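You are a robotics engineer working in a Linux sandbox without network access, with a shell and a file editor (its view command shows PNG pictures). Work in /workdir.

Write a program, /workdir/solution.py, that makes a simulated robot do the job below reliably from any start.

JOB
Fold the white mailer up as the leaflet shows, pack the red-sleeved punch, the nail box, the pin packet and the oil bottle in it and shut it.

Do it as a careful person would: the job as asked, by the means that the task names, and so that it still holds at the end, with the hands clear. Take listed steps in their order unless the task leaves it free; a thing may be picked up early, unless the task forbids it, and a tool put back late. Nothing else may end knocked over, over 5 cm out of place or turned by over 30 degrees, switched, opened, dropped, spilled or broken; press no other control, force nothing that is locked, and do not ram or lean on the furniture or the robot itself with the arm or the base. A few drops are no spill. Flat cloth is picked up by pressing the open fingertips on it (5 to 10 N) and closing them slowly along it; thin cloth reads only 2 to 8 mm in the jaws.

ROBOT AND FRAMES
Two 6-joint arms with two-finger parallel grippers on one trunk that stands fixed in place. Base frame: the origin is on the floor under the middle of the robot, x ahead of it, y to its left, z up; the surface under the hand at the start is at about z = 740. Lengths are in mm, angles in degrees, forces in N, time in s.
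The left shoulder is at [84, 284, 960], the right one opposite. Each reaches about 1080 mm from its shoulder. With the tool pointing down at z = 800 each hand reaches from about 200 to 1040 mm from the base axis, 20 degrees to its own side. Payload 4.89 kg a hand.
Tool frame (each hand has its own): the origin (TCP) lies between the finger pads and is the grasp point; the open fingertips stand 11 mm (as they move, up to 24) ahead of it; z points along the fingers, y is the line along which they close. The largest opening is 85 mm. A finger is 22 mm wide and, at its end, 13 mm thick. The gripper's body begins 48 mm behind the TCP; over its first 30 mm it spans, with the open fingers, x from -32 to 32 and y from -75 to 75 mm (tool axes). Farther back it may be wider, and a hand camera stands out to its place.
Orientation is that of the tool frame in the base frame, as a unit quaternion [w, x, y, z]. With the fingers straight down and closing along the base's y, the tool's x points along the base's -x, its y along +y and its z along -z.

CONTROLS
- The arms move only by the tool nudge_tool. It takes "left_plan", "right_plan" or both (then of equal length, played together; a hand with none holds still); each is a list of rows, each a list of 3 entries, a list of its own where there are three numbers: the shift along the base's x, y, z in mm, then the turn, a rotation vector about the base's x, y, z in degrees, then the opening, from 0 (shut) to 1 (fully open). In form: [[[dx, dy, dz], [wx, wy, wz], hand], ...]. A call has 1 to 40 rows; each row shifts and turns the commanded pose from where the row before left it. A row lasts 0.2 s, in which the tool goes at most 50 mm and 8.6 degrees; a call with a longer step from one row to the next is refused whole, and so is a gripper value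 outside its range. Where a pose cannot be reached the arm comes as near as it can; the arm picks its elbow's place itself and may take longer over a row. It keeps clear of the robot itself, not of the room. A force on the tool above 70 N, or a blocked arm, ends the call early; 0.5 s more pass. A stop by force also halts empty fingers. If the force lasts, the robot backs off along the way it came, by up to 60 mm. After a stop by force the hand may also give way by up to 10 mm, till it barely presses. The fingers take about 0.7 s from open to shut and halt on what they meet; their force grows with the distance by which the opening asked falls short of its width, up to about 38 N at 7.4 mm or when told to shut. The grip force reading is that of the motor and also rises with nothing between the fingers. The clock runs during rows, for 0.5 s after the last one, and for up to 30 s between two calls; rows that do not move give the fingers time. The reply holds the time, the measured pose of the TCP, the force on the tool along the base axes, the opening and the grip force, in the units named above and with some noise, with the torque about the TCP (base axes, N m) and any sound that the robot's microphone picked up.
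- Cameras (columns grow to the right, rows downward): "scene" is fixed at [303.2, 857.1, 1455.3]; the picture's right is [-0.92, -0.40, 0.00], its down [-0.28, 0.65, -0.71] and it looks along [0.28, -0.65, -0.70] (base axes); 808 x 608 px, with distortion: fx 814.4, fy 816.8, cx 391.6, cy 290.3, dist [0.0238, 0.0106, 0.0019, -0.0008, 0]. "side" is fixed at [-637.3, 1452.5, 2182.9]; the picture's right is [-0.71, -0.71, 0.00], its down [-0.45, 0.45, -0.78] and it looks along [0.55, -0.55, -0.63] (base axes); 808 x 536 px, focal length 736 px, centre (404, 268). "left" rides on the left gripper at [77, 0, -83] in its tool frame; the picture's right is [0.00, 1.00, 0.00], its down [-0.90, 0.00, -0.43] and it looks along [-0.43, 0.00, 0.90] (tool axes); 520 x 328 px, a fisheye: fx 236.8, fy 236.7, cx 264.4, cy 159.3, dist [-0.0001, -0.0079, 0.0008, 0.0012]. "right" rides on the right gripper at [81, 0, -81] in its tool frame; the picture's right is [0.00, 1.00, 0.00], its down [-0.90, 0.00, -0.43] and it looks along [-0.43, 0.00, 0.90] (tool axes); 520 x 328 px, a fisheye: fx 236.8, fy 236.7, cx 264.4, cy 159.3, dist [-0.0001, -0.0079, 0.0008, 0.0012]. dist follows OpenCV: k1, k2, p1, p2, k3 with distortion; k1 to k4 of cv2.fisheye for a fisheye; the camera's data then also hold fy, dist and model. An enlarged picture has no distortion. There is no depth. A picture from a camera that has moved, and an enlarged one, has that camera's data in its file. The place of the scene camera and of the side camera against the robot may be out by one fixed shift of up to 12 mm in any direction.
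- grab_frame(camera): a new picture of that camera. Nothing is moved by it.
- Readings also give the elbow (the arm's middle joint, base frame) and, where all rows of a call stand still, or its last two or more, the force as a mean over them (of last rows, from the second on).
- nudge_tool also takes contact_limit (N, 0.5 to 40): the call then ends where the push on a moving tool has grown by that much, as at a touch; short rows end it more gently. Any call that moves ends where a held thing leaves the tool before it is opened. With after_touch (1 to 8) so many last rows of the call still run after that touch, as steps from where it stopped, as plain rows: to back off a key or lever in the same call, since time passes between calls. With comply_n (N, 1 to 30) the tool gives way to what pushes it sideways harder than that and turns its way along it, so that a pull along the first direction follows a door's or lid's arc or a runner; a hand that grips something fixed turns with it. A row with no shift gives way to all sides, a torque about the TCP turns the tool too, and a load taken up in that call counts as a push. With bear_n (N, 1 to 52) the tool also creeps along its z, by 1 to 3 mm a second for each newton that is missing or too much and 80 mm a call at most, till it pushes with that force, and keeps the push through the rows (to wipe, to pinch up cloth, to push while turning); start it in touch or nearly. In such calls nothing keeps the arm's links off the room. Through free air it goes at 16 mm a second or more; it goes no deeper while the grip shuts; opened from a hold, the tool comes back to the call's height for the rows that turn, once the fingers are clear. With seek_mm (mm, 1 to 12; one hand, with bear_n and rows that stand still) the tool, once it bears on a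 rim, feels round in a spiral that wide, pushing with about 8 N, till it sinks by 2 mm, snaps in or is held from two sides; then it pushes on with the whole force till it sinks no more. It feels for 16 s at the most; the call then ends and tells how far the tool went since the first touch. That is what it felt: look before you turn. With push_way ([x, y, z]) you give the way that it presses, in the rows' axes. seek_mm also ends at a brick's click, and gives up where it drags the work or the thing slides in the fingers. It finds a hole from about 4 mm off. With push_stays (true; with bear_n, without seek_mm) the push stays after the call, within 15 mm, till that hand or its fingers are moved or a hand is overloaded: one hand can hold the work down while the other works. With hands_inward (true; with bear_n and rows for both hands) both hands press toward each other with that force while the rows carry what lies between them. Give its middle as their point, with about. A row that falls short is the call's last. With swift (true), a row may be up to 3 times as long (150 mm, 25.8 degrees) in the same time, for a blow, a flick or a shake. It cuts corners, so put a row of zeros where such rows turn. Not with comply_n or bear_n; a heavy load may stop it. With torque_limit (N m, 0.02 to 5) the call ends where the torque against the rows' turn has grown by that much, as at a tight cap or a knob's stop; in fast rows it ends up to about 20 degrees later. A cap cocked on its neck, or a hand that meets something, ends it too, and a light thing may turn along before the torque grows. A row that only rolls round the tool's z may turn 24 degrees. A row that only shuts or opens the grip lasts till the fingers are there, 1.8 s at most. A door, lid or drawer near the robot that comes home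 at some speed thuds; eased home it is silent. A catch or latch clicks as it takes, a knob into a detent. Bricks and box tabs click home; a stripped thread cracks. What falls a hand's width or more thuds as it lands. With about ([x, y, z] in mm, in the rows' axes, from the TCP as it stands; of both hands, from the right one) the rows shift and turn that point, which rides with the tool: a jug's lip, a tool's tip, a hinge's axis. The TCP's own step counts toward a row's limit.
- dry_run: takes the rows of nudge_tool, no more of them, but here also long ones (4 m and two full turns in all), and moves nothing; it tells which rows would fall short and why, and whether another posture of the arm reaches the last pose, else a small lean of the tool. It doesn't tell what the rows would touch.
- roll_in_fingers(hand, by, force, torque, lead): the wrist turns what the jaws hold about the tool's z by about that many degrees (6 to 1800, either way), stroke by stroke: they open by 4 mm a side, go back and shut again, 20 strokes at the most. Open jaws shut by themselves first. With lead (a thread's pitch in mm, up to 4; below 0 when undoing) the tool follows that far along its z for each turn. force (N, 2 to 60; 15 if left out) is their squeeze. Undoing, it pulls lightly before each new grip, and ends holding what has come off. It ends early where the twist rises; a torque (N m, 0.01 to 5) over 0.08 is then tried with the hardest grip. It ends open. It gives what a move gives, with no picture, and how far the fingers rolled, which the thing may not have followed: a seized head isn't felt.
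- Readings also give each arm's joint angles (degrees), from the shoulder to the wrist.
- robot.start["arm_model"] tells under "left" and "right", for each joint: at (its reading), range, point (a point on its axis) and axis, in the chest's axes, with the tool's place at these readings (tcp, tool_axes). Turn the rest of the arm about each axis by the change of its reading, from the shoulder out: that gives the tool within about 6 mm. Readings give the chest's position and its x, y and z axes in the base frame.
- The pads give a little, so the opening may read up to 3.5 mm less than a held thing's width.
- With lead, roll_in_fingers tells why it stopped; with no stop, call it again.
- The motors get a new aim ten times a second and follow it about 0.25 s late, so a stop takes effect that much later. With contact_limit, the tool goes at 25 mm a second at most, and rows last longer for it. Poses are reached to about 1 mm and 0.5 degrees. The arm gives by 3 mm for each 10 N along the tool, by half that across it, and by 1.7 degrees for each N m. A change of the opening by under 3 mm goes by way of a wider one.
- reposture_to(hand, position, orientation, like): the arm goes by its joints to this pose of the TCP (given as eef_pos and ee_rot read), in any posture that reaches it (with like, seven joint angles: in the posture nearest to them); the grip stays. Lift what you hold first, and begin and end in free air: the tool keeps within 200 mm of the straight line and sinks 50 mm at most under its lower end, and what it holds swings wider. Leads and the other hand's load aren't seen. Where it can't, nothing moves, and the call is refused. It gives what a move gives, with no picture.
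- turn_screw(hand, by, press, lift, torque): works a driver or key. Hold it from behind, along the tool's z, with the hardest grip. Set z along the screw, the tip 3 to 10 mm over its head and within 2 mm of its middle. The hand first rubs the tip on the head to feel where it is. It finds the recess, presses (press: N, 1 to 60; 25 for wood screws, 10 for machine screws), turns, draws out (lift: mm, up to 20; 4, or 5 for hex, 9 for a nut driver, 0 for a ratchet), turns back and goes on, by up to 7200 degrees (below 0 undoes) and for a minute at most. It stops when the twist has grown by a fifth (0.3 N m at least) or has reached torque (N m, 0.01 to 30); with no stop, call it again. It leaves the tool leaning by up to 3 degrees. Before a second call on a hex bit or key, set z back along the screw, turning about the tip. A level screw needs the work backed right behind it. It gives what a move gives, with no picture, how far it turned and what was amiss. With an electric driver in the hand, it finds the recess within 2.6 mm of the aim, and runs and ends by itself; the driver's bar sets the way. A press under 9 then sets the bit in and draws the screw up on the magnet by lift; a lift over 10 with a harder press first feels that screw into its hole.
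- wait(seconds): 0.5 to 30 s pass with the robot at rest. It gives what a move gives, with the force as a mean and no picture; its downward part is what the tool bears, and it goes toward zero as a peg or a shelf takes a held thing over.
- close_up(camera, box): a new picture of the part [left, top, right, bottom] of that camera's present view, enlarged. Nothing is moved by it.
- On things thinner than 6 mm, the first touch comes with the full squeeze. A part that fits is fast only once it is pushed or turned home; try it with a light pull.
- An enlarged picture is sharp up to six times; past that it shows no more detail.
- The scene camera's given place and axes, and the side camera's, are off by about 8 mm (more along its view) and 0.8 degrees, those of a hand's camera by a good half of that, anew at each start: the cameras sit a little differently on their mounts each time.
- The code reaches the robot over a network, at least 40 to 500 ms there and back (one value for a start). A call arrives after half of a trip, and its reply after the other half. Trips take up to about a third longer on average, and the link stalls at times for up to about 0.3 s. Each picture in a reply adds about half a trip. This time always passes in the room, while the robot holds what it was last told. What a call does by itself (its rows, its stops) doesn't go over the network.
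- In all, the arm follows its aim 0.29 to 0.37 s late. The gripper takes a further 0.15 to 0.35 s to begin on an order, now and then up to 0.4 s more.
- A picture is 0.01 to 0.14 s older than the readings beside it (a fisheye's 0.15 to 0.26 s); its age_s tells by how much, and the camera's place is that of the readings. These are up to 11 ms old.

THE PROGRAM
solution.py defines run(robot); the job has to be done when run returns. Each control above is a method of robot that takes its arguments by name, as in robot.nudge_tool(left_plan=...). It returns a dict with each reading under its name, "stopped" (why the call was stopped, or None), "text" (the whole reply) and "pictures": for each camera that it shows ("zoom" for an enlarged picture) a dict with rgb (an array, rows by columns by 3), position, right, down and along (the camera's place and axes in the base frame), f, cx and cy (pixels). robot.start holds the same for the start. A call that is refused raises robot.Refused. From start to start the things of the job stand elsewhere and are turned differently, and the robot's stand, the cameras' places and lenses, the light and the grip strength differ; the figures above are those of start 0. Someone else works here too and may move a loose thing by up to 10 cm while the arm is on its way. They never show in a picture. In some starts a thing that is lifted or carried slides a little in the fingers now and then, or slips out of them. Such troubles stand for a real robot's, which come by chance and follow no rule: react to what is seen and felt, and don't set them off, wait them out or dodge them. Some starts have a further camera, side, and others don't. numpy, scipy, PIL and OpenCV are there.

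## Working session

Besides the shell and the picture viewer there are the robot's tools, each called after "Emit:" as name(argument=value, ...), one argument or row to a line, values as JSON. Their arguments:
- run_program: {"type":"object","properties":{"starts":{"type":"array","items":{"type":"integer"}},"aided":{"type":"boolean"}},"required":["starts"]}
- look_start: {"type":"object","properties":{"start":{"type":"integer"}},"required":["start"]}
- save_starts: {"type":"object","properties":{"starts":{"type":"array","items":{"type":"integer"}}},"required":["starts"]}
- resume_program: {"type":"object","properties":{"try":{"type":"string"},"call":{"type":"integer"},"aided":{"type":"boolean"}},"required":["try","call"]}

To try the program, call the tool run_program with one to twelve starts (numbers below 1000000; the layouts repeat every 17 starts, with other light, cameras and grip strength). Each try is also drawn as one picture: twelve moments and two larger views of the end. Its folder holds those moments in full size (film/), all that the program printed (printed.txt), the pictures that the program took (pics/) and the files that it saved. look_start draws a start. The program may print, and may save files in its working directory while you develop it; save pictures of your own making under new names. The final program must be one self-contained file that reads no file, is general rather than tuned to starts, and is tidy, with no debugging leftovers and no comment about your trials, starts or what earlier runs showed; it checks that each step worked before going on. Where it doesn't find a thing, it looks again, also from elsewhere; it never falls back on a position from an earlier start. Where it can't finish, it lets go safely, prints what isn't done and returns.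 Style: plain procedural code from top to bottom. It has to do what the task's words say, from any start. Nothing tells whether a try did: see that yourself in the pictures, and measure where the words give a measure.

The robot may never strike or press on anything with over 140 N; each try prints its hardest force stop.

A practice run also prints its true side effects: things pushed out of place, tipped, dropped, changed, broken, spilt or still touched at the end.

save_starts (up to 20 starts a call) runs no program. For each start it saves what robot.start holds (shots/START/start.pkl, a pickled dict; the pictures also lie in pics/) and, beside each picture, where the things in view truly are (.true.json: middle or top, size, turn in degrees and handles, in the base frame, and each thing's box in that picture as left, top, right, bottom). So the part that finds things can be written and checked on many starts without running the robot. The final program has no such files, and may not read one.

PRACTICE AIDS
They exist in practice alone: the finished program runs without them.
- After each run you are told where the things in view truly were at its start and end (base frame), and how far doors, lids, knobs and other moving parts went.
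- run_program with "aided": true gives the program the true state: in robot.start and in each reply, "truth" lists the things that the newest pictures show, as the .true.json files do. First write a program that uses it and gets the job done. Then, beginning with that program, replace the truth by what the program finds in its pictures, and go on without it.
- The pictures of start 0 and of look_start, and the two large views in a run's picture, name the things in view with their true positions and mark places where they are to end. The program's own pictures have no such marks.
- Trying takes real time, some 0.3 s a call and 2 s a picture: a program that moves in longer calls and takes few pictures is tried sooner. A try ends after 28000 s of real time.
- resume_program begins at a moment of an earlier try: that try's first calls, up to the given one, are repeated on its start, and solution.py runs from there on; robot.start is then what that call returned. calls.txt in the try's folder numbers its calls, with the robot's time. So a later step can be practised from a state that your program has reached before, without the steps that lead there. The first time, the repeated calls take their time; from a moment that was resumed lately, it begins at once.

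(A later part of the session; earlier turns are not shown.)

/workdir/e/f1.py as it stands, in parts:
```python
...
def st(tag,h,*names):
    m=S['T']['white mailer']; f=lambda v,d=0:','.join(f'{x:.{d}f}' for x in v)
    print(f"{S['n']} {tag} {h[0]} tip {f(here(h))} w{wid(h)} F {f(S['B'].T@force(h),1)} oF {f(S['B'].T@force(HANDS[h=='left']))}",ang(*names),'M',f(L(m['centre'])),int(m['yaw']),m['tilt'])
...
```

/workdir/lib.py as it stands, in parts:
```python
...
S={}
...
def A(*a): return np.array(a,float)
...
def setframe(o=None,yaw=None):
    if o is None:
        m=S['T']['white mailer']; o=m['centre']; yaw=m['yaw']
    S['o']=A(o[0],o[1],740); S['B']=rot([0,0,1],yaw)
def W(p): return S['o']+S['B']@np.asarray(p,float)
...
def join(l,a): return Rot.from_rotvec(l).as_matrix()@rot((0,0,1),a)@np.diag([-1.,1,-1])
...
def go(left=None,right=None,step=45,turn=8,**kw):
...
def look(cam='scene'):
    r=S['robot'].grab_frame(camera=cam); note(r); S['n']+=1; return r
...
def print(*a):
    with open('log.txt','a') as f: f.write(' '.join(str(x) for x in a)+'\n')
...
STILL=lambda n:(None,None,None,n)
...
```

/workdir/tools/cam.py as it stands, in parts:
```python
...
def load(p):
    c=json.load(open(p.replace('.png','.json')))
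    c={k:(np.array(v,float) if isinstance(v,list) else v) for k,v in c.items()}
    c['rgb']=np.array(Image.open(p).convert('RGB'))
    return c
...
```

```bash
cd /workdir && cat v/layouts.txt && cat tools/cam.py tools/kin.py tools/mock.py tools/sheet.py && ls shots/0 shots/0/pics && cat shots/0/pics/000_left.json && cat shots/0/pics/000_scene.true.json | head -150
```

```text
0 L [689.7, 396.4, 1002.4] R [608.6, -108.8, 995.4] chest [-0.9, -0.5, 960.5] [ 303.2  857.1 1455.3]
     white mailer [538.0, 71.0, 741.0] [216.0, 118.0, 3.0] -113.0
     white mailer inside [542.0, 69.0, 743.0] [172.0, 91.0] -113.0
     red-sleeved punch [611.0, -285.0, 762.0] [150.0, 32.0, 32.0] 160.0
     punch rest [610.0, -286.0, 745.0] [170.0, 48.0, 10.0] 160.0
     nail box [792.0, 189.0, 751.0] [70.0, 42.0, 22.0] 33.0
     pin packet [483.0, 318.0, 749.0] [55.0, 36.0, 18.0] -45.0
     oil bottle [539.0, 434.0, 749.0] [72.0, 32.0, 18.0] -44.0
     leaflet [796.0, 475.0, 873.0] [420.0, 193.0, 265.0] -84.0
     others []
1 L [594.7, 387.1, 1079.8] R [547.2, -124.1, 1035.8] chest [-0.2, 1.0, 959.4] [  66.1  823.7 1440.8]
     white mailer [602.0, 94.0, 746.0] [216.0, 118.0, 3.0] -121.0
     white mailer inside [606.0, 92.0, 748.0] [172.0, 91.0] -121.0
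     red-sleeved punch [618.0, -274.0, 762.0] [150.0, 32.0, 32.0] -29.0
     punch rest [619.0, -273.0, 745.0] [170.0, 48.0, 10.0] -29.0
     nail box [431.0, 204.0, 751.0] [70.0, 42.0, 22.0] 145.0
     pin packet [575.0, 490.0, 749.0] [55.0, 36.0, 18.0] -137.0
     oil bottle [489.0, 351.0, 749.0] [72.0, 32.0, 18.0] 92.0
     leaflet [780.0, 513.0, 873.0] [420.0, 193.0, 265.0] -92.0
     others []
2 L [567.6, 302.7, 1032.2] R [668.6, -233.0, 1039.5] chest [-0.1, 0.3, 959.4] [ 276.6 -423.  1686.1]
     white mailer [568.0, -81.0, 741.0] [216.0, 118.0, 3.0] -38.0
     white mailer inside [571.0, -78.0, 743.0] [172.0, 91.0] -38.0
     red-sleeved punch [537.0, -304.0, 762.0] [150.0, 32.0, 32.0] -52.0
     punch rest [538.0, -304.0, 745.0] [170.0, 48.0, 10.0] -52.0
     nail box [597.0, 319.0, 751.0] [70.0, 42.0, 22.0] 25.0
     pin packet [578.0, 204.0, 749.0] [55.0, 36.0, 18.0] -97.0
     oil bottle [486.0, 246.0, 749.0] [72.0, 32.0, 18.0] -30.0
     leaflet [817.0, 471.0, 873.0] [420.0, 193.0, 265.0] -88.0
     others []
3 L [650.3, 371.1, 991.6] R [569.4, -233.3, 1020.4] chest [-0.8, 0.1, 959.6] [  76.3  695.3 1435.6]
     white mailer [609.0, -106.0, 741.0] [216.0, 118.0, 3.0] 57.0
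     white mailer inside [606.0, -104.0, 743.0] [172.0, 91.0] 57.0
     red-sleeved punch [500.0, -408.0, 762.0] [150.0, 32.0, 32.0] 121.0
     punch rest [499.0, -409.0, 745.0] [170.0, 48.0, 10.0] 121.0
     nail box [612.0, 369.0, 751.0] [70.0, 42.0, 22.0] -141.0
     pin packet [507.0, 263.0, 749.0] [55.0, 36.0, 18.0] -53.0
     oil bottle [622.0, 265.0, 749.0] [72.0, 32.0, 18.0] -92.0
     leaflet [855.0, 369.0, 873.0] [420.0, 193.0, 265.0] -82.0
     others []
4 L [537.6, 265.3, 1011.0] R [516.5, -220.4, 1027.7] chest [-0.1, 0.9, 960.0] [ 797.   614.9 1668. ]
     white mailer [575.0, -139.0, 741.0] [216.0, 118.0, 3.0] -86.0
     white mailer inside [579.0, -139.0, 743.0] [172.0, 91.0] -86.0
     red-sleeved punch [576.0, -459.0, 762.0] [150.0, 32.0, 32.0] -48.0
     nail box [560.0, 330.0, 751.0] [70.0, 42.0, 22.0] -100.0
     pin packet [723.0, 122.0, 749.0] [55.0, 36.0, 18.0] 125.0
     oil bottle [718.0, 273.0, 749.0] [72.0, 32.0, 18.0] 101.0
     others []
5 L [635.5, 397.3, 1012.1] R [529.6, -181.8, 1062.2] chest [-0.5, 0.2, 959.9] [ 194.2  803.2 1492.6]
     white mailer [765.0, -58.0, 741.0] [216.0, 118.0, 3.0] 18.0
     white mailer inside [764.0, -54.0, 743.0] [172.0, 91.0] 18.0
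     red-sleeved punch [647.0, -373.0, 762.0] [150.0, 32.0, 32.0] -21.0
     punch rest [648.0, -372.0, 745.0] [170.0, 48.0, 10.0] -21.0
     nail box [509.0, 237.0, 751.0] [70.0, 42.0, 22.0] 95.0
     pin packet [745.0, 347.0, 749.0] [55.0, 36.0, 18.0] -129.0
     oil bottle [661.0, 384.0, 749.0] [72.0, 32.0, 18.0] 90.0
     leaflet [929.0, 444.0, 873.0] [420.0, 193.0, 265.0] -86.0
     others []
6 L [636.3, 460.0, 1005.1] R [620.9, -208.1, 992.2] chest [0.2, -1.1, 959.9] [ -43.7 1526.  1804.2]
     white mailer [721.0, 20.0, 741.0] [216.0, 118.0, 3.0] 53.0
     white mailer inside [718.0, 23.0, 743.0] [172.0, 91.0] 53.0
     red-sleeved punch [632.0, -284.0, 762.0] [150.0, 32.0, 32.0] -137.0
     punch rest [633.0, -285.0, 745.0] [170.0, 48.0, 10.0] -137.0
     nail box [631.0, 357.0, 751.0] [70.0, 42.0, 22.0] -156.0
     pin packet [772.0, 376.0, 749.0] [55.0, 36.0, 18.0] 119.0
     oil bottle [528.0, 281.0, 749.0] [72.0, 32.0, 18.0] -168.0
     leaflet [939.0, 500.0, 873.0] [420.0, 193.0, 265.0] -90.0
     others []
7 L [668.8, 247.8, 1060.3] R [647.4, -332.5, 989.4] chest [0.7, 0.0, 958.6] [ 243.2  741.8 1452. ]
     white mailer [715.0, -142.0, 749.0] [216.0, 118.0, 3.0] -27.0
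     white mailer inside [717.0, -138.0, 750.0] [172.0, 91.0] -27.0
     red-sleeved punch [681.0, -409.0, 762.0] [150.0, 32.0, 32.0] -45.0
     punch rest [682.0, -408.0, 745.0] [170.0, 48.0, 10.0] -45.0
     nail box [522.0, 158.0, 751.0] [70.0, 42.0, 22.0] 0.0
     pin packet [633.0, 157.0, 749.0] [55.0, 36.0, 18.0] -138.0
     oil bottle [448.0, 82.0, 749.0] [72.0, 32.0, 18.0] 87.0
     leaflet [858.0, 354.0, 873.0] [420.0, 193.0, 265.0] -87.0
     others []
8 L [550.9, 264.2, 976.4] R [652.4, -281.7, 1059.4] chest [-0.8, -0.1, 959.6] [ 165.  -615.1 1391.5]
     white mailer [770.0, -105.0, 742.0] [216.0, 118.0, 3.0] -43.0
     white mailer inside [773.0, -102.0, 743.0] [172.0, 91.0] -43.0
     red-sleeved punch [691.0, -367.0, 762.0] [150.0, 32.0, 32.0] -76.0
     punch rest [692.0, -367.0, 745.0] [170.0, 48.0, 10.0] -76.0
     nail box [575.0, 330.0, 751.0] [70.0, 42.0, 22.0] 53.0
     pin packet [575.0, 185.0, 749.0] [55.0, 36.0, 18.0] 125.0
     oil bottle [680.0, 142.0, 749.0] [72.0, 32.0, 18.0] -89.0
     others []
9 L [663.0, 284.6, 1062.5] R [646.6, -232.5, 990.2] chest [0.3, 0.9, 960.1] [ 177.1  839.1 1415.7]
     white mailer [771.0, -9.0, 741.0] [216.0, 118.0, 3.0] 92.0
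     white mailer inside [767.0, -9.0, 743.0] [172.0, 91.0] 92.0
     red-sleeved punch [738.0, -389.0, 762.0] [150.0, 32.0, 32.0] 136.0
     punch rest [737.0, -390.0, 745.0] [170.0, 48.0, 10.0] 136.0
     nail box [563.0, 348.0, 751.0] [70.0, 42.0, 22.0] 82.0
     pin packet [558.0, 196.0, 749.0] [55.0, 36.0, 18.0] -115.0
     oil bottle [663.0, 365.0, 749.0] [72.0, 32.0, 18.0] -120.0
     others []
10 L [550.4, 371.8, 1060.4] R [691.8, -243.7, 1006.0] chest [-0.5, -0.7, 959.3] [  83.1  683.5 1425.4]
     white mailer [650.0, -16.0, 743.0] [216.0, 118.0, 3.0] -44.0
     white mailer inside [653.0, -13.0, 745.0] [172.0, 91.0] -44.0
     red-sleeved punch [500.0, -309.0, 762.0] [150.0, 32.0, 32.0] 8.0
     punch rest [500.0, -308.0, 745.0] [170.0, 48.0, 10.0] 8.0
     nail box [463.0, 291.0, 751.0] [70.0, 42.0, 22.0] 98.0
     pin packet [528.0, 397.0, 749.0] [55.0, 36.0, 18.0] -179.0
     oil bottle [644.0, 333.0, 749.0] [72.0, 32.0, 18.0] -32.0
     leaflet [844.0, 379.0, 873.0] [420.0, 193.0, 265.0] -91.0
     others []
11 L [644.5, 389.8, 973.3] R [521.7, -202.9, 1078.4] chest [-0.3, 0.2, 960.0] [   5.9  676.7 1490.6]
     white mailer [475.0, -44.0, 741.0] [216.0, 118.0, 3.0] -97.0
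     white mailer inside [479.0, -44.0, 743.0] [172.0, 91.0] -97.0
     red-sleeved punch [605.0, -391.0, 762.0] [150.0, 32.0, 32.0] -13.0
     nail box [427.0, 222.0, 751.0] [70.0, 42.0, 22.0] -10.0
     pin packet [646.0, 170.0, 749.0] [55.0, 36.0, 18.0] -161.0
     oil bottle [475.0, 308.0, 749.0] [72.0, 32.0, 18.0] 102.0
     leaflet [830.0, 364.0, 873.0] [420.0, 193.0, 265.0] -89.0
     others ['blacked spacer tube']
12 L [663.3, 272.0, 1076.4] R [511.7, -231.0, 1078.6] chest [0.4, 0.5, 960.0] [ 852.6 -531.6 1672.4]
     white mailer [706.0, -139.0, 741.0] [216.0, 118.0, 3.0] 145.0
     white mailer inside [704.0, -142.0, 743.0] [172.0, 91.0] 145.0
     red-sleeved punch [604.0, -452.0, 762.0] [150.0, 32.0, 32.0] -14.0
     nail box [468.0, 220.0, 751.0] [70.0, 42.0, 22.0] 148.0
     pin packet [640.0, 320.0, 749.0] [55.0, 36.0, 18.0] -161.0
     oil bottle [572.0, 220.0, 749.0] [72.0, 32.0, 18.0] -25.0
     leaflet [883.0, 281.0, 873.0] [420.0, 193.0, 265.0] -90.0
     others []
13 L [682.7, 422.6, 1039.6] R [546.1, -124.3, 983.4] chest [0.4, -0.4, 960.5] [ 893.3 -566.6 1524.2]
     white mailer [678.0, -26.0, 741.0] [216.0, 118.0, 3.0] -70.0
     white mailer inside [682.0, -25.0, 743.0] [172.0, 91.0] -70.0
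     red-sleeved punch [560.0, -279.0, 762.0] [150.0, 32.0, 32.0] -135.0
     punch rest [560.0, -279.0, 745.0] [170.0, 48.0, 10.0] -135.0
     nail box [677.0, 343.0, 751.0] [70.0, 42.0, 22.0] 31.0
     pin packet [753.0, 247.0, 749.0] [55.0, 36.0, 18.0] 126.0
     oil bottle [860.0, 235.0, 749.0] [72.0, 32.0, 18.0] 138.0
     leaflet [934.0, 509.0, 873.0] [420.0, 193.0, 265.0] -91.0
     others []
14 L [618.5, 519.7, 1037.2] R [558.1, -60.6, 1071.8] chest [-0.1, 0.0, 960.4] [-159.2 1381.4 1959.3]
     white mailer [602.0, 27.0, 741.0] [216.0, 118.0, 3.0] -40.0
     white mailer inside [604.0, 31.0, 743.0] [172.0, 91.0] -40.0
     red-sleeved punch [613.0, -372.0, 762.0] [150.0, 32.0, 32.0] -65.0
     nail box [410.0, 448.0, 751.0] [70.0, 42.0, 22.0] -79.0
     pin packet [527.0, 266.0, 749.0] [55.0, 36.0, 18.0] 161.0
     oil bottle [535.0, 406.0, 749.0] [72.0, 32.0, 18.0] 92.0
     leaflet [773.0, 508.0, 873.0] [420.0, 193.0, 265.0] -95.0
     others ['blacked spacer tube']
15 L [712.4, 241.4, 985.2] R [543.6, -301.3, 992.2] chest [0.6, -0.9, 960.2] [ 283.5  752.7 1498.4]
     white mailer [673.0, -43.0, 743.0] [216.0, 118.0, 3.0] -116.0
     white mailer inside [676.0, -45.0, 745.0] [172.0, 91.0] -116.0
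     red-sleeved punch [755.0, -332.0, 762.0] [150.0, 32.0, 32.0] 172.0
     nail box [452.0, 122.0, 751.0] [70.0, 42.0, 22.0] -111.0
     pin packet [527.0, 29.0, 749.0] [55.0, 36.0, 18.0] 101.0
     oil bottle [641.0, 225.0, 749.0] [72.0, 32.0, 18.0] 2.0
     leaflet [861.0, 334.0, 873.0] [420.0, 193.0, 265.0] -89.0
     others []
16 L [605.7, 289.6, 1037.8] R [621.3, -243.5, 985.8] chest [0.9, 0.1, 959.7] [  59.6  936.2 1800.7]
     white mailer [506.0, -86.0, 741.0] [216.0, 118.0, 3.0] -67.0
     white mailer inside [509.0, -84.0, 743.0] [172.0, 91.0] -67.0
     red-sleeved punch [573.0, -408.0, 762.0] [150.0, 32.0, 32.0] -114.0
     punch rest [574.0, -408.0, 745.0] [170.0, 48.0, 10.0] -114.0
     nail box [398.0, 194.0, 751.0] [70.0, 42.0, 22.0] -166.0
     pin packet [508.0, 255.0, 749.0] [55.0, 36.0, 18.0] 179.0
     oil bottle [634.0, 204.0, 749.0] [72.0, 32.0, 18.0] -35.0
     leaflet [839.0, 350.0, 873.0] [420.0, 193.0, 265.0] -90.0
     others []
import numpy as np, json, cv2, glob, pickle
from PIL import Image
def load(p):
    c=json.load(open(p.replace('.png','.json')))
    c={k:(np.array(v,float) if isinstance(v,list) else v) for k,v in c.items()}
    c['rgb']=np.array(Image.open(p).convert('RGB'))
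    return c
def project(c,P):
    P=np.asarray(P,float); d=P-c['position']
    x=d@c['right']; y=d@c['down']; z=d@c['along']
    f=c['f']; fy=c.get('fy',f); m=c.get('model')
    if m=='fisheye':
        r=np.hypot(x,y)+1e-9; th=np.arctan2(r,z); k=c['dist']; t2=th*th
        td=th*(1+t2*(k[0]+t2*(k[1]+t2*(k[2]+t2*k[3]))))
        a=x/r*td; b=y/r*td
    else:
        z=np.maximum(z,1e-3); a=x/z; b=y/z
        if 'dist' in c:
            k1,k2,p1,p2,k3=c['dist']; r2=np.minimum(a*a+b*b,2); s=1+r2*(k1+r2*(k2+r2*k3))
            a,b=a*s+2*p1*a*b+p2*(r2+2*a*a), b*s+p1*(r2+2*b*b)+2*p2*a*b
    return np.stack([a*f+c['cx'],b*fy+c['cy']],-1)
def rect(c,o,u,v,ur,vr,res):
    U,V=np.meshgrid(np.arange(ur[0],ur[1],res),np.arange(vr[1],vr[0],-res))
    P=np.array(o)+U[...,None]*np.array(u)+V[...,None]*np.array(v)
    q=project(c,P).astype(np.float32)
    return cv2.remap(c['rgb'],q[...,0],q[...,1],cv2.INTER_CUBIC)
def truth(i):
    T={}
    for f in glob.glob(f'/workdir/shots/{i}/pics/*.true.json'):
        for t in json.load(open(f))['things']: T[t['name']]=t
    return T
import pickle,numpy as np,os
from scipy.spatial.transform import Rotation as Rot
M=pickle.load(open(os.path.dirname(__file__)+'/st.pkl','rb'))['arm_model']
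J=[0,1,3,4,5,6]
def fk(h,q):
    m=M[h]; R=np.eye(3); t=np.array([0,0,960.]); P=[];Ax=[]
    for j,a in zip(J,q):
        ax=np.array(m['axis'][j]); ax=ax/np.linalg.norm(ax); p=np.array(m['point'][j])
        P.append(R@p+t); Ax.append(R@ax)
        Q=Rot.from_rotvec(ax*np.radians(a-m['at'][j])).as_matrix()
        t=t+R@(p-Q@p); R=R@Q
    return R@np.array(m['tcp'])+t, R@np.array(m['tool_axes']).T, np.array(P), np.array(Ax)
def q0(h): return np.array(M[h]['at'])[J]
def lim(h): return np.array(M[h]['range'])[J]
def ik(h,p,R,q):
    q=np.array(q,float); L=lim(h)
    for i in range(40):
        a,Q,P,Ax=fk(h,q)
        e=np.r_[p-a,200*Rot.from_matrix(R@Q.T).as_rotvec()]
        if np.linalg.norm(e)<.3: break
        Jm=np.vstack([np.cross(Ax,a-P).T,200*Ax.T])
        d=np.degrees(np.linalg.solve(Jm.T@Jm+25*np.eye(6),Jm.T@e)); d*=min(1,15/abs(d).max())
        q=np.clip(q+d,L[:,0],L[:,1])
    return q,np.linalg.norm(e)
"""usage: mock.py 'python statements' ; runs solution.py's functions against an IK-only robot"""
import sys,os,numpy as np,builtins
sys.path.insert(0,os.path.dirname(__file__)); import kin
from scipy.spatial.transform import Rotation as Rot
def segd(a,b,c,d):
    t=np.linspace(0,1,9)[:,None]; P=a+(b-a)*t; v=d-c
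    s=np.clip((P-c)@v/(v@v),0,1)[:,None]; return np.linalg.norm(P-c-s*v,axis=1).min()
class Robot:
    class Refused(Exception): pass
    def __init__(s,x,y,yaw=-90):
        s.q={h:kin.q0(h) for h in ('left','right')}; s.P={h:list(kin.fk(h,s.q[h])[:2])+[1.] for h in s.q}; s.n=0; s.m=(x,y,yaw); s.start=s.reply(); s.w={}
    def reply(s):
        r=dict(t=s.n,text='',stopped=None,truth=[dict(name='white mailer',centre=[s.m[0],s.m[1],741],yaw=s.m[2],tilt=0)])
        for h,(p,R,g) in s.P.items():
            q=Rot.from_matrix(R).as_quat(); r[h+'_eef_pos']=p.copy(); r[h+'_ee_rot']=q[[3,0,1,2]]; r[h+'_width']=36.8 if abs(g*85-26)<.1 else g*85
            r[h+'_contact_force']=[0,0,0]; r[h+'_ft_torque']=[0,0,0]; r[h+'_grasp_force']=0; r[h+'_joint angles']=list(s.q[h])
        return r
    def caps(s,h):
        p,R,P,Ax=kin.fk(h,s.q[h]); z=R[:,2]
        lat=Ax[3]*np.sign((P[4]-P[3])@Ax[3])
        return [('fore',P[2]+lat*120,P[3]+lat*0,45),('w1',P[3]-lat*30,P[4],45),('w2',P[4],P[5]-z*100,45),('w3',P[5]-z*140,p-z*110,42),
                ('lnk',p-z*75-R[:,1]*58,p-z*75+R[:,1]*58,24),('bod',p-z*70,p-z*110,36),('cam',p-z*85+R[:,0]*40,p-z*85+R[:,0]*80,24),('fin',p+z*15,p-z*50,12)]
    def warn(s,k,v,txt):
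        k=(s.n,k)
        if k not in s.w or v>s.w[k][0]: s.w[k]=(v,txt)
    def nudge_tool(s,left_plan=None,right_plan=None,**kw):
        s.n+=1; f=sys._getframe(); names=[]
        while f: names.append(f'{f.f_code.co_name}:{f.f_lineno}'); f=f.f_back
        s.at=' '.join(n for n in names[1:4] if not n.startswith(('go:','<')))
        for i in range(len(left_plan or right_plan)):
            for h,pl in (('left',left_plan),('right',right_plan)):
                if not pl: continue
                d,w,g=pl[i]; p,R,_=s.P[h]; s.P[h]=[p+d,Rot.from_rotvec(np.radians(w)).as_matrix()@R,g]
                q,e=kin.ik(h,*s.P[h][:2],s.q[h]); s.q[h]=q; T=f'{s.at} {h} row {i} q={np.round(q).astype(int).tolist()}'
                if e>1.5: s.warn(h+'e',e,f'SHORT {e:.0f} '+T)
                elif q[2]<18: s.warn(h+'s',-q[2],'stretch '+T)
                if q[2]>150: s.warn(h+'c',q[2],'curl '+T)
                if abs(q[4])<15 or abs(q[4])>160: s.warn(h+'w',1,'wrist '+T)
                for nm,a,b,r in s.caps(h):
                    lo=min(a[2],b[2])-r-740
                    if nm!='fin' and lo<8: s.warn(h+'t',-lo,f'low {nm} {lo:.0f} '+T)
            c=min((segd(a,b,c,d)-r-k,n,m) for n,a,b,r in s.caps('left') for m,c,d,k in s.caps('right'))
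            if c[0]<15: s.warn('x',-c[0],f'near {c[0]:.0f} {c[1]}-{c[2]} {s.at} row {i}')
        return s.reply()
    def wait(s,**k): return s.reply()
if __name__=='__main__':
    src=open('solution.py').read()
    for code in sys.argv[2:]:
        G={}; exec(src,G); G['print']=lambda *a:None; G['snap']=G['look']=G['st']=lambda *a,**k:None
        x,y=map(float,code.split(',')[:2]); r=Robot(x,y); G['init'](r); G['X0'],G['Y0']=x,y; G['SG']=int(code.split(',')[2]); G['setframe'](); G['side'](G['SG'])
        exec(sys.argv[1],G); print('==',code,r.n,'calls')
        for k,v in r.w.items(): print('  ',k[0],v[1])
import sys,glob,os
from PIL import Image, ImageDraw
# sheet.py rundir pattern cols width [first last]
d=sys.argv[1]
if not os.path.isdir(d): d=sorted(glob.glob(f'/workdir/runs/{d}*'))[-1]
fs=sorted(glob.glob(f'{d}/pics/*{sys.argv[2]}*.png')); cols=int(sys.argv[3]); w=int(sys.argv[4])
if len(sys.argv)>5: fs=[f for f in fs if int(sys.argv[5])<=int(os.path.basename(f).split('_')[0])<=int(sys.argv[6])]
ims=[Image.open(f) for f in fs]; h=int(w*ims[0].size[1]/ims[0].size[0])
W=Image.new('RGB',(cols*w,h*((len(ims)+cols-1)//cols)))
for j,(f,im) in enumerate(zip(fs,ims)):
    im=im.resize((w,h),Image.LANCZOS); ImageDraw.Draw(im).text((3,3),os.path.basename(f)[:-4],fill=(255,255,0)); W.paste(im,((j%cols)*w,(j//cols)*h))
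W.save('/workdir/v/s.png'); print(d,len(fs),W.size)
shots/0:
pics
start.pkl

shots/0/pics:
000_left.json
000_left.png
000_left.true.json
000_right.json
000_right.png
000_right.true.json
000_scene.json
000_scene.png
000_scene.true.json
000_side.json
000_side.png
000_side.true.json
{"position": [613.5, 396.6, 1085.5], "right": [0.001, 1.0, 0.0001], "down": [0.9027, -0.0009, 0.4303], "along": [0.4303, -0.0003, -0.9027], "f": 236.8, "cx": 264.4, "cy": 159.3, "fy": 236.7, "dist": [-0.0001, -0.0079, 0.0008, 0.0012], "model": "fisheye", "age_s": 0.19}{"time_s": 0.0, "things": [{"name": "white mailer", "centre": [538.0, 71.0, 741.0], "size": [216.0, 118.0, 3.0], "yaw": -113.0, "tilt": 0, "foot_top_z": [740.0, 743.0], "box": [374, 186, 551, 305]}, {"name": "red-sleeved punch", "centre": [611.0, -285.0, 762.0], "size": [150.0, 32.0, 32.0], "yaw": 160.0, "tilt": 4, "foot_top_z": [745.0, 779.0], "box": [460, 62, 540, 109]}, {"name": "white mailer inside", "top": [542.0, 69.0, 743.0], "size": [172.0, 91.0], "yaw": -113.0}, {"name": "nail box", "centre": [792.0, 189.0, 751.0], "size": [70.0, 42.0, 22.0], "yaw": 33.0, "tilt": 0, "foot_top_z": [740.0, 762.0], "box": [224, 217, 280, 253]}, {"name": "pin packet", "centre": [483.0, 318.0, 749.0], "size": [55.0, 36.0, 18.0], "yaw": -45.0, "tilt": 0, "foot_top_z": [740.0, 758.0], "box": [408, 357, 458, 412]}, {"name": "oil bottle", "centre": [539.0, 434.0, 749.0], "size": [72.0, 32.0, 18.0], "yaw": -44.0, "tilt": 0, "foot_top_z": [740.0, 758.0], "box": [322, 419, 366, 482]}, {"name": "leaflet", "centre": [796.0, 475.0, 873.0], "size": [420.0, 193.0, 265.0], "yaw": -84.0, "tilt": 0, "foot_top_z": [740.0, 1005.0], "box": [-36, 83, 272, 608]}, {"name": "white mailer right back ear", "centre": [568.0, -84.0, 741.0], "handles": [[557.0, -102.0, 741.0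]], "moves": "turns", "axis": [-0.92, 0.39, 0.0], "pivot": [580.0, -61.0, 741.0], "now": 0.0, "shut_open": [90.0, 0.0], "box": [455, 158, 507, 186]}, {"name": "white mailer right lid wing", "centre": [656.0, -109.0, 741.0], "handles": [[659.0, -133.0, 741.0]], "moves": "turns", "axis": [-0.92, 0.39, 0.0], "pivot": [662.0, -87.0, 741.0], "now": 0.0, "shut_open": [90.0, 0.0], "box": [400, 130, 455, 170]}, {"name": "white mailer right outer wall", "centre": [484.0, -57.0, 741.0], "moves": "turns", "axis": [-0.92, 0.39, 0.0], "pivot": [496.0, -29.0, 741.0], "now": -0.0, "shut_open": [90.0, 0.0], "box": [487, 168, 581, 227]}, {"name": "white mailer right wall top", "centre": [471.0, -88.0, 741.0], "moves": "turns", "axis": [-0.92, 0.39, 0.0], "pivot": [472.0, -85.0, 741.0], "now": 0.0, "shut_open": [90.0, 0.0], "box": [516, 167, 581, 206]}, {"name": "white mailer lid", "centre": [702.0, 2.0, 741.0], "moves": "turns", "axis": [-0.39, -0.92, 0.0], "pivot": [649.0, 24.0, 741.0], "now": -0.0, "shut_open": [90.0, 0.0], "box": [296, 137, 450, 228]}, {"name": "white mailer back wall", "centre": [621.0, 36.0, 741.0], "moves": "turns", "axis": [-0.39, -0.92, 0.0], "pivot": [592.0, 48.0, 741.0], "now": -0.0, "shut_open": [90.0, 0.0], "box": [345, 168, 484, 254]}, {"name": "white mailer right inner wall", "centre": [458.0, -119.0, 741.0], "handles": [[449.0, -139.0, 741.0]], "moves": "turns", "axis": [-0.92, 0.39, 0.0], "pivot": [470.0, -91.0, 741.0], "now": 0.0, "shut_open": [90.0, 0.0], "box": [519, 152, 604, 204]}, {"name": "white mailer left inner wall", "centre": [618.0, 261.0, 741.0], "handles": [[627.0, 281.0, 741.0]], "moves": "turns", "axis": [0.92, -0.39, 0.0], "pivot": [606.0, 233.0, 741.0], "now": 0.0, "shut_open": [90.0, 0.0], "box": [300, 280, 397, 355]}, {"name": "punch rest",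 "centre": [610.0, -286.0, 745.0], "size": [170.0, 48.0, 10.0], "yaw": 160.0, "tilt": 0, "foot_top_z": [740.0, 750.0], "box": [451, 76, 550, 124]}]}
```

View /workdir/start0/pics/000_scene.png

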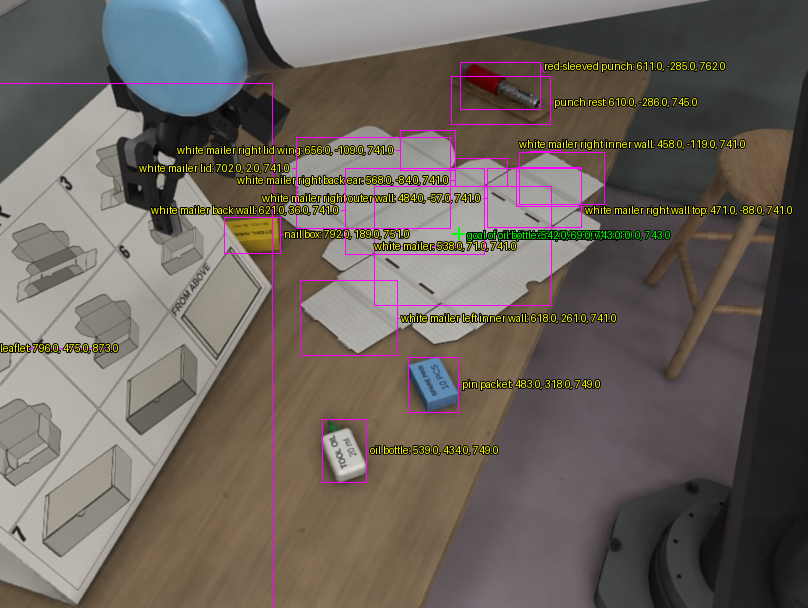

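View /workdir/shots/0/pics/000_right.png

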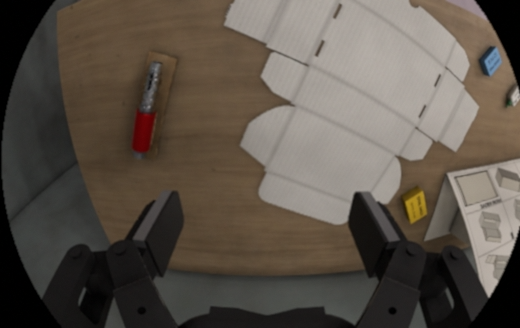

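```bash
cd /workdir && cat tools/top.py tools/env.py; ls v; python3 -c "
import pickle;s=pickle.load(open('tools/st.pkl','rb'));print(s.keys());print(s['arm_model'])"
```

```text
import sys; sys.path.insert(0,'/workdir/tools')
from cam import *
ims=[]
for i in range(17):
    c=load(f'/workdir/shots/{i}/pics/000_scene.png')
    res=4
    im=rect(c,(0,0,740),(0,-1,0),(1,0,0),(-950,700),(250,1150),res).copy()
    for x in range(300,1101,200):
        for y in range(-600,901,200): cv2.circle(im,(int((-y+950)/res),int((1150-x)/res)),1,(0,255,0),-1)
    cv2.circle(im,(int(950/res),int((1150-500)/res)),3,(0,255,255),1)
    cv2.putText(im,str(i),(3,15),0,.6,(255,255,0),2); ims.append(im)
ims+= [ims[0]*0]*3
Image.fromarray(np.vstack([np.hstack(ims[i:i+4]) for i in range(0,20,4)])).save('/workdir/v/s.png')
import sys; sys.path.insert(0,'/workdir/tools')
from mock import *
import cv2
from PIL import Image
src=open('solution.py').read()
stages=[('side(1);R=place(570,0);first_bends(R)'),('side(1);overbend()'),('H,P=side(1);wall_pinch(H);ears(P);let_go(H);park(H);park(P);H,P=side(-1);wall_pinch(H,-45);ears(P)'),
('H,P=side(-1);wall_pinch(H,-45);lift_side(H,P);let_go(H);ear_hold(H);roll(P)'),('H,P=side(1);side_hold(H);lift_side(H,P,18);roll(P)'),('wings();H,P=side(-1);fence(H);crease_tuck();finish()')]
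ims=[]
for code in stages:
    G={}; exec(src,G); G['print']=lambda *a:None; G['snap']=G['look']=G['st']=lambda *a,**k:None
    r=Robot(570,0); G['init'](r); G['setframe'](); G['side'](1); exec('park("left");park("right")',G)
    U,V=np.meshgrid(np.arange(-520,520,4.),np.arange(420,-300,-4.)); Hm=np.full(U.shape,300.)
    caps=r.caps
    def rec(h):
        c=caps(h); p,R,_=r.P[h]
        for nm,a,b,rad in c+[('box',p-R[:,2]*110-R[:,0]*45,p-R[:,2]*140-R[:,0]*45,22)]:
            for t in np.linspace(0,1,6):
                q=G['L'](a+(b-a)*t)
                if q[2]-rad>300: continue
                d2=rad**2-(U-q[0])**2-(V-q[1])**2; m=d2>0
                Hm[m]=np.minimum(Hm[m],q[2]-np.sqrt(d2[m]))
        return c
    r.caps=rec; G['wid']=lambda h:36.8
    exec(code,G)
    im=np.full(U.shape+(3,),255,np.uint8)
    for z,c in ((280,(220,220,255)),(180,(150,150,255)),(100,(80,200,80)),(48,(255,200,0)),(30,(255,0,0))): im[Hm<z]=c
    im=cv2.resize(im,None,fx=2,fy=2,interpolation=0)
    for u in range(-500,501,100): cv2.line(im,((u+520)//2,0),((u+520)//2,360),(0,0,0) if u==0 else (170,170,170))
    for v in range(-200,401,100): cv2.line(im,(0,(420-v)//2),(520,(420-v)//2),(0,0,0) if v==0 else (170,170,170))
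    ims.append(im); print(code[:30],[v[1] for v in r.w.values()][:3])
Image.fromarray(np.vstack([np.hstack(ims[:3]),np.hstack(ims[3:])])).save('v/s.png')
blank.png
layouts.txt
leaf.png
m0.png
m1.png
m2.png
s.png
top.png
dict_keys(['stopped', 'text', 't', 'left_eef_pos', 'left_ee_rot', 'left_contact_force', 'left_ft_torque', 'left_width', 'left_grasp_force', 'left_joint angles', 'left_elbow', 'right_eef_pos', 'right_ee_rot', 'right_contact_force', 'right_ft_torque', 'right_width', 'right_grasp_force', 'right_joint angles', 'right_elbow', "right joints allow a turn about the tool's z of", 'chest position', 'chest axes', 'stops so far', 'truth', 'arm_model'])
{'left': {'at': [2.54, 2.04, 0.0, 107.72, 109.76, 90.0, 2.54], 'range': [[-170.0, 170.0], [-95.0, 112.0], [0.0, 0.0], [2.0, 164.0], [-66.0, 273.0], [-170.0, 170.0], [-175.0, 175.0]], 'point': [[60.0, 420.0, 0.0], [53.9, 282.1, 0.0], [53.9, 282.1, 0.0], [74.8, 412.3, 424.7], [443.4, 396.0, 292.2], [437.7, 269.1, 292.2], [537.6, 264.7, 192.2]], 'axis': [[0.0, 0.0, -1.0], [0.0443, 0.999, 0.0], [0.0, 0.0, 0.0], [0.0443, 0.999, 0.0], [-0.0443, -0.999, 0.0], [0.999, -0.0443, -0.0001], [0.0001, 0.0001, 1.0]], 'slides': [False, False, False, False, False, False, False], 'tcp': [537.6, 264.6, 50.1], 'tool_axes': [[-1.0, 0.0, 0.0001], [0.0, 1.0, -0.0001], [-0.0001, -0.0001, -1.0]]}, 'right': {'at': [8.01, 0.51, 0.0, 106.52, 107.03, 90.0, 8.01], 'range': [[-170.0, 170.0], [-95.0, 112.0], [0.0, 0.0], [2.0, 164.0], [-66.0, 273.0], [-170.0, 170.0], [-175.0, 175.0]], 'point': [[60.0, -420.0, 0.0], [40.8, -283.3, 0.0], [40.8, -283.3, 0.0], [62.8, -412.5, 425.0], [434.0, -360.3, 310.2], [416.3, -234.6, 310.2], [515.3, -220.6, 210.2]], 'axis': [[0.0, 0.0, 1.0], [-0.1393, 0.9903, 0.0], [0.0, 0.0, 0.0], [-0.1393, 0.9903, 0.0], [0.1393, -0.9903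, 0.0], [-0.9903, -0.1393, -0.0001], [0.0001, 0.0, -1.0]], 'slides': [False, False, False, False, False, False, False], 'tcp': [515.3, -220.6, 68.2], 'tool_axes': [[-1.0, 0.0, -0.0001], [0.0, 1.0, 0.0], [0.0001, 0.0, -1.0]]}}
```

```bash
cd /workdir && ./lg 038 200; ./lg 046 200
```

```text
038_start13 09:55
2 sh l tip -106,0,21 w9.7 F -2.3,-5.7,20.1 oF -0,1,1 bw=87.9 M -1,-1,1 -91 0
5 lift l tip -102,-1,34 w9.7 F -0.2,-0.8,-0.3 oF 1,0,0 rwt=0.8 riw=0.6 bw=87.9 M 4,-2,29 -90 7
6 under r tip 214,-14,11 w0.0 F -0.6,-0.1,0.3 oF 1,-1,-1 row=0.1 rwt=0.8 riw=0.6 bw=87.9? M 4,-2,29 -90 7
8 down l tip -106,1,19 w9.7 F 2.1,-2.8,19.4 oF 0,0,0 row=9.4 rwt=4.7 riw=4.1 bw=87.9? M -0,-1,3 -90 1
9 66 r tip 149,-14,64 w0.0 F 0.8,-0.0,-0.2 oF -7,-1,18 row=61.6 rwt=4.6 riw=3.3 rfe=84.8 rbe=86.5 bw=87.9? M -3,0,2 -90 0
10 90 r tip 119,-13,74 w0.0 F 1.1,-0.2,0.7 oF -5,-1,19 row=86.9 rwt=3.7 riw=2.8 rfe=89.1 rbe=89.2 bw=87.9? M -2,0,2 -90 0
11 turn r tip 244,1,80 w0.0 F -0.3,0.6,0.8 oF -5,-1,18 row=86.9? rwt=1.4 riw=1.4 rfe=89.1? rbe=89.2? bw=87.9 M -2,0,1 -90 0
12 90 r tip 121,4,95 w0.0 F -0.3,1.2,-0.1 oF -5,-1,18 row=87.0 rwt=3.7 riw=3.0 rfe=89.1? rbe=89.2 bw=87.9? M -2,0,2 -90 0
13 top r tip 96,1,68 w38.3 F 1.8,0.9,2.6 oF -4,0,19 row=90.4 rwt=72.0 riw=11.5 rfe=90.2 rbe=90.0 bw=87.9? M -2,0,1 -90 0
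16 dn r tip 95,2,18 w30.1 F -0.9,-0.3,2.4 oF -3,-2,18 row=89.9 rwt=95.5 riw=61.6 rfe=89.5 rbe=89.6 bw=87.9? M -2,0,1 -90 0
17 shut r tip 104,1,24 w9.4 F 2.7,-0.2,-2.1 oF 1,-2,19 row=89.9 rwt=70.6 riw=109.5 rfe=89.6 rbe=89.6 bw=87.9? M 0,0,3 -90 1
18 rel r tip 105,2,87 w30.2 F -0.3,-0.2,0.0 oF 1,-1,18 row=89.7 rwt=75.4 riw=103.7 rfe=89.5 rbe=89.5 bw=87.9? M 0,0,2 -90 0
   TXT 20 heard: click, click
20 seat r tip 100,3,64 w0.2 F -0.9,-1.1,10.9 oF 1,-2,20 row=90.0 rwt=82.1 riw=97.2 bw=87.9? M 0,0,1 -90 0
21 seat r tip 99,3,64 w0.2 F 0.6,-5.7,21.1 oF 1,-1,20 row=90.4 rwt=91.7 riw=88.7 bw=87.9? M 0,0,1 -90 0
22 rel r tip 102,3,83 w0.2 F -1.2,0.4,0.1 oF 1,-0,19 row=89.5 rwt=90.6 riw=88.8 bw=87.9? M 0,0,2 -90 0
25 end r tip 233,-72,147 w0.2 F 0.1,-0.8,0.1 oF 0,-1,-0 fw=85.2? bw=87.8? M -1,0,1 -90 0
046_start13 09:55
3 sh l tip -107,1,19 w9.7 F -0.6,-3.1,18.4 oF -1,0,1 bw=87.8 M -1,0,2 -90 0
8 grip r tip 303,-27,14 w31.8 F 0.2,-0.3,0.3 oF 0,0,1  M 0,0,1 -90 0
red- [309, -32, 172] -135.0 5 [ 0.6 -0.6 -1.9]
10 in r tip -10,-22,17 w31.8 F 0.4,-0.4,-0.4 oF 0,-0,-0 l=0.4 bw=87.8 fw=85.4 M -1,2,2 -90 0
red- [0, -22, 25] -90.0 5
red- [-1, -22, 19] -90.0 12
12 push r tip -9,-1,16 w0.0 F 0.1,-0.1,0.8 oF -0,0,1  M -2,-1,1 -90 0
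red- [-1, -31, 18] -90.0 45
red- [-1, -31, 18] -90.0 45
15 grip l tip -311,81,5 w41.9 F -0.2,-0.2,-0.5 oF -1,1,0  M 0,0,1 -90 0
17 in l tip -32,19,8 w41.9 F 1.0,-0.4,-1.1 oF 1,0,-0 l=0.3 bw=87.8 M 0,0,1 -90 0
nail [-32, 20, 17] 0.0 0
nail [-32, 20, 14] 0.0 0 red- [1, -30, 18] -90.0 45
19 grip l tip -214,155,6 w35.9 F 0.2,0.2,0.0 oF -0,-0,0  M 0,0,1 -90 0
21 in l tip -15,24,9 w35.9 F 1.1,-0.6,1.0 oF -0,-0,0 l=0.3 bw=87.8 M 0,0,1 -90 0
pin  [-14, 25, 15] 180.0 0
pin  [-14, 25, 12] 180.0 0 red- [1, -30, 19] -90.0 45
23 grip l tip -195,270,7 w32.3 F -0.1,-0.2,-0.2 oF 0,0,-0  M 0,0,1 -90 0
25 in l tip 39,27,10 w32.3 F -0.5,-1.0,-1.1 oF 1,-0,-0 l=0.3 bw=87.8 M 0,0,1 -90 0
oil  [39, 19, 15] 180.0 0
oil  [40, 19, 12] 180.0 0 red- [2, -30, 19] -90.0 45
31 pinch l tip -124,58,136 w2.7 F -2.8,-0.1,1.2 oF 2,-1,1 l=2.1 llw=-0.9 rlw=0.9 bw=87.8? M 1,-1,2 -89 0
32 96 l tip -95,33,135 w2.7 F -2.9,1.4,0.2 oF 3,-0,-0 l=2.0 llw=95.1 rlw=97.2 bw=87.8? M 1,-1,2 -89 0
33 36 l tip -96,-8,108 w2.7 F -1.9,1.6,2.4 oF 4,-1,0 l=2.0? llw=93.7 rlw=96.5 bw=87.8? M 0,1,2 -88 0
34 56 l tip -96,-18,83 w2.7 F -5.4,1.2,4.5 oF 5,-1,-1 l=2.0? llw=91.3 rlw=93.3 bw=87.8? M 0,2,2 -89 0
35 rel l tip -96,-77,123 w23.6 F 0.9,-0.1,-0.5 oF 0,0,0 l=2.0? llw=86.3 rlw=86.3 bw=87.8? tf=1.0 M -1,2,1 -89 0
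38 park l tip -228,-74,151 w0.0 F 0.0,0.1,-1.0 oF -0,0,1 l=34.6? llw=86.3 rlw=86.3 bw=87.8? tf=1.0? M -1,2,1 -89 0
40 fence l tip 16,69,34 w77.0 F 0.1,0.3,-0.3 oF 1,-0,-1  M 0,0,1 -89 0
41 pinch r tip 74,-29,195 w3.2 F -1.8,0.3,1.1 oF 1,0,1 l=31.6 tf=1.9 bw=91.3 fw=85.2? M 2,-0,1 -89 0
42 70 r tip 74,-60,130 w3.2 F 0.7,-5.3,-0.2 oF -1,4,-0 l=41.9 tf=67.8 bw=91.2 fw=85.2? M 1,2,1 -88 0
43 85 r tip 73,-53,118 w2.7 F -0.7,-4.6,3.1 oF -0,5,0 l=42.7 tf=84.6 bw=91.3 fw=85.2? M 1,2,1 -88 0
44 97 r tip 75,-49,108 w3.0 F -0.7,-4.9,0.5 oF -1,5,-1 l=44.5 tf=94.7 bw=91.3 fw=85.2 M 1,2,1 -88 0
46 rel r tip 198,-47,218 w45.9 F -0.9,-0.6,-0.1 oF -0,-0,-0 l=35.6 tf=94.7? bw=91.3 fw=85.2 M 2,1,1 -89 0
48 80 r tip 34,-26,138 w46.4 F 0.9,-1.6,1.8 oF 0,0,0 l=42.6 tf=76.5 bw=91.3 fw=85.2 M 2,1,1 -89 0
50 115 r tip 34,-15,112 w46.9 F -0.9,-4.8,5.1 oF 0,2,-0 l=49.2 tf=115.0 bw=91.2 fw=85.2 M 2,1,1 -88 0
52 z82 r tip 33,-24,92 w47.9 F 1.4,-2.4,7.2 oF -0,1,0 l=57.1 tf=110.9 bw=91.3 fw=85.2 M 2,1,1 -88 0
53 z70 r tip 34,-26,81 w48.3 F -2.9,-5.2,7.5 oF -1,2,0 l=66.3 tf=109.9 bw=91.3 fw=85.2 M 2,1,1 -88 0
55 open r tip 34,-39,85 w72.8 F 0.4,2.4,3.3 oF 0,0,0 l=68.6 tf=99.4 bw=91.3 fw=84.9 M 2,2,1 -88 0
56 66 r tip 34,-42,65 w72.8 F -2.0,-0.5,3.6 oF -0,0,-0 l=85.7 tf=92.7 bw=91.3 fw=84.9 M 2,2,1 -88 0
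57 press r tip 34,-42,64 w72.8 F 0.6,-0.3,4.0 oF 0,-1,0 l=86.8 tf=91.9 bw=91.3 fw=84.9 M 2,2,1 -88 0
59 off r tip 34,-44,164 w71.9 F -0.4,-0.1,-0.1 oF 0,-0,0 l=86.9 tf=91.8 bw=91.3 fw=84.9 M 2,2,1 -88 0
61 end l tip -83,108,134 w77.0 F 0.1,-0.4,0.0 oF -0,-0,-0 l=86.9? tf=91.8? bw=91.3? fw=84.9? M 2,2,1 -88 0
```

```bash
cd /workdir && python3 tools/top.py && echo ok
```

```text
ok
```

View /workdir/v/s.png

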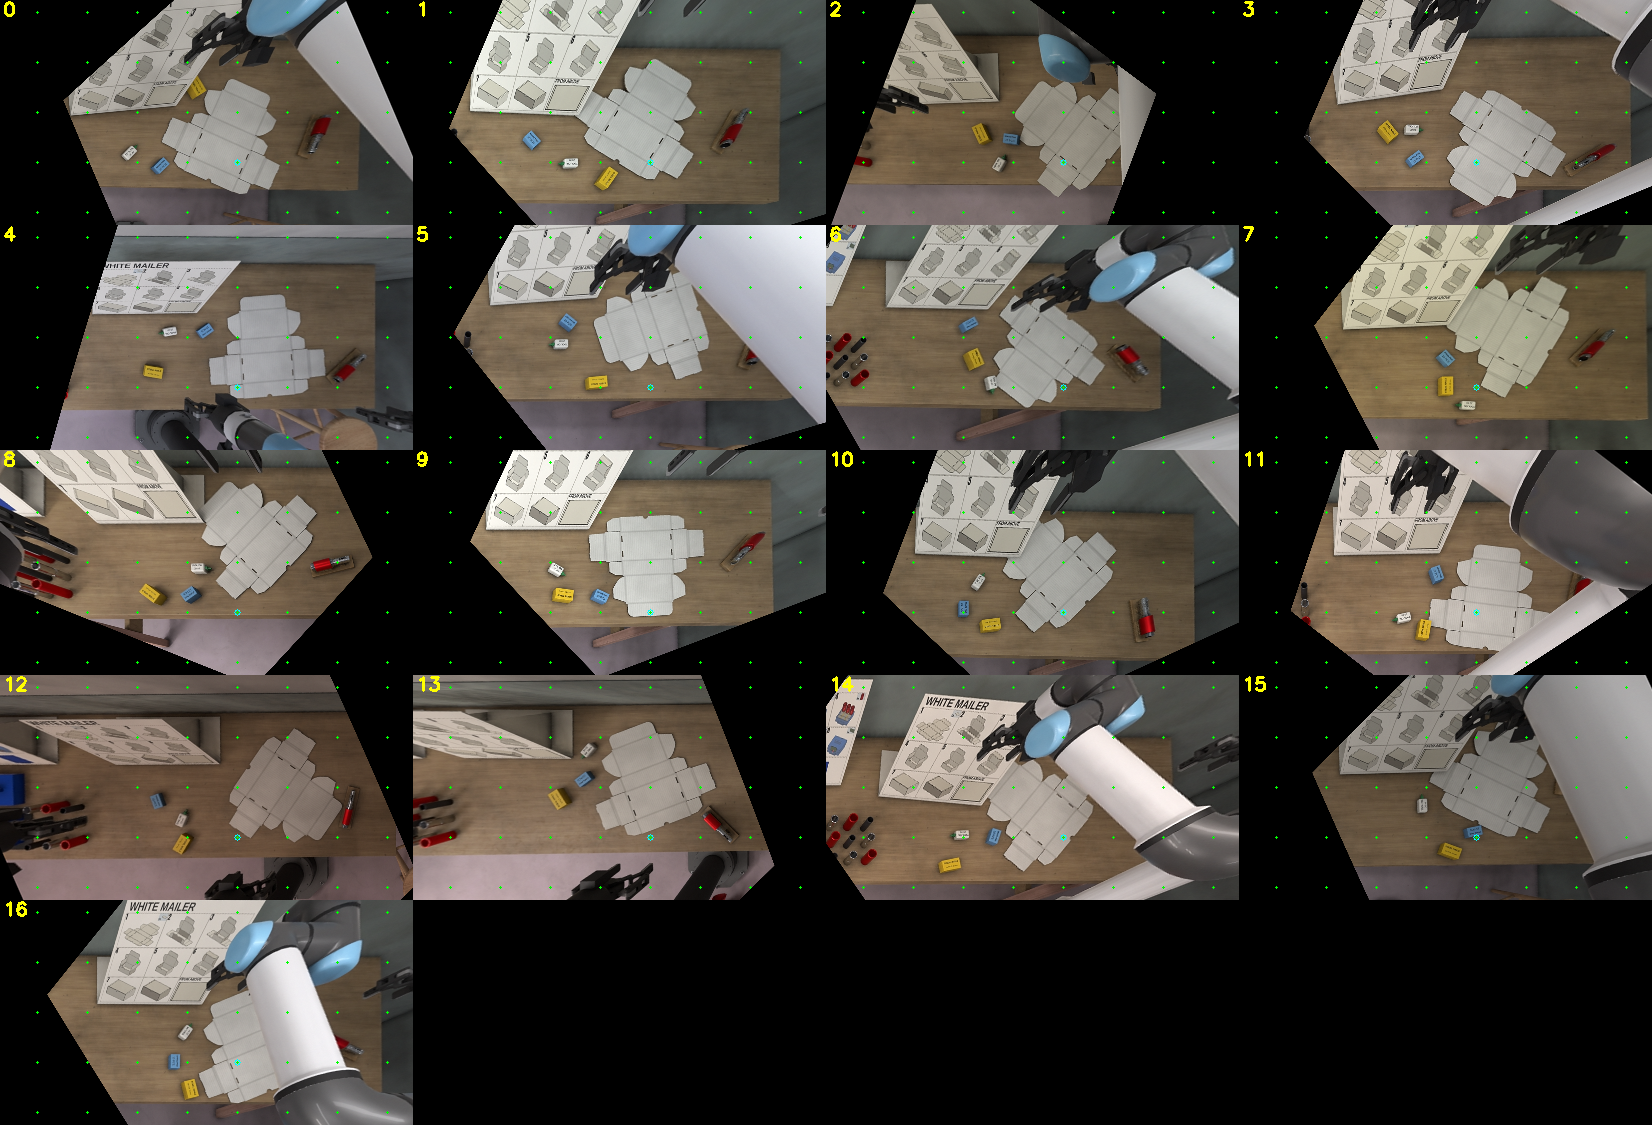

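```bash
cd /workdir && cat > e/s1.py <<'EOF'
import pickle
def main():
    D=[]
    def see(h,tag):
        r=look(h); D.append(dict(tag=tag,h=h,pic=r['pictures'][h],pos=r[h+'_eef_pos'],rot=r[h+'_ee_rot'],truth=r.get('truth'),cmd=[np.array(x) for x in S[h]]))
    V=lambda x,y,z,a:[(A(x,y,z),join(A(0,0,0),a),1),STILL(3)]
    up=lambda h:[(np.r_[S[h][0][:2],max(S[h][0][2],1080)],None,None)]
    go(left=up('left')+V(500,200,1120,0),right=up('right')+V(500,-200,1120,0)); see('left','s'); see('right','s')
    go(left=V(450,480,1100,0),right=V(680,-150,1100,0)); see('left','s'); see('right','s')
    setframe(); c=W((0,45,0))
    for h,o,sg in (('right','left',-1),('left','right',1)):
        b=A(60,420*sg); d=c[:2]-b; p=b+d*min(1,760/np.linalg.norm(d))
        for k,(a,z) in enumerate(((-90,1070),(0,1130),(90,1070))):
            go(**{h:V(p[0],p[1],z,a),o:V(480,-420*sg,1100,0)}); see(h,'c')
    pickle.dump(dict(D=D,T=S['T'],start={k:v for k,v in S['robot'].start.items() if k!='pictures'}),open('survey.pkl','wb'))
EOF
./mk e/s1.py
```

```text
(no output)
```

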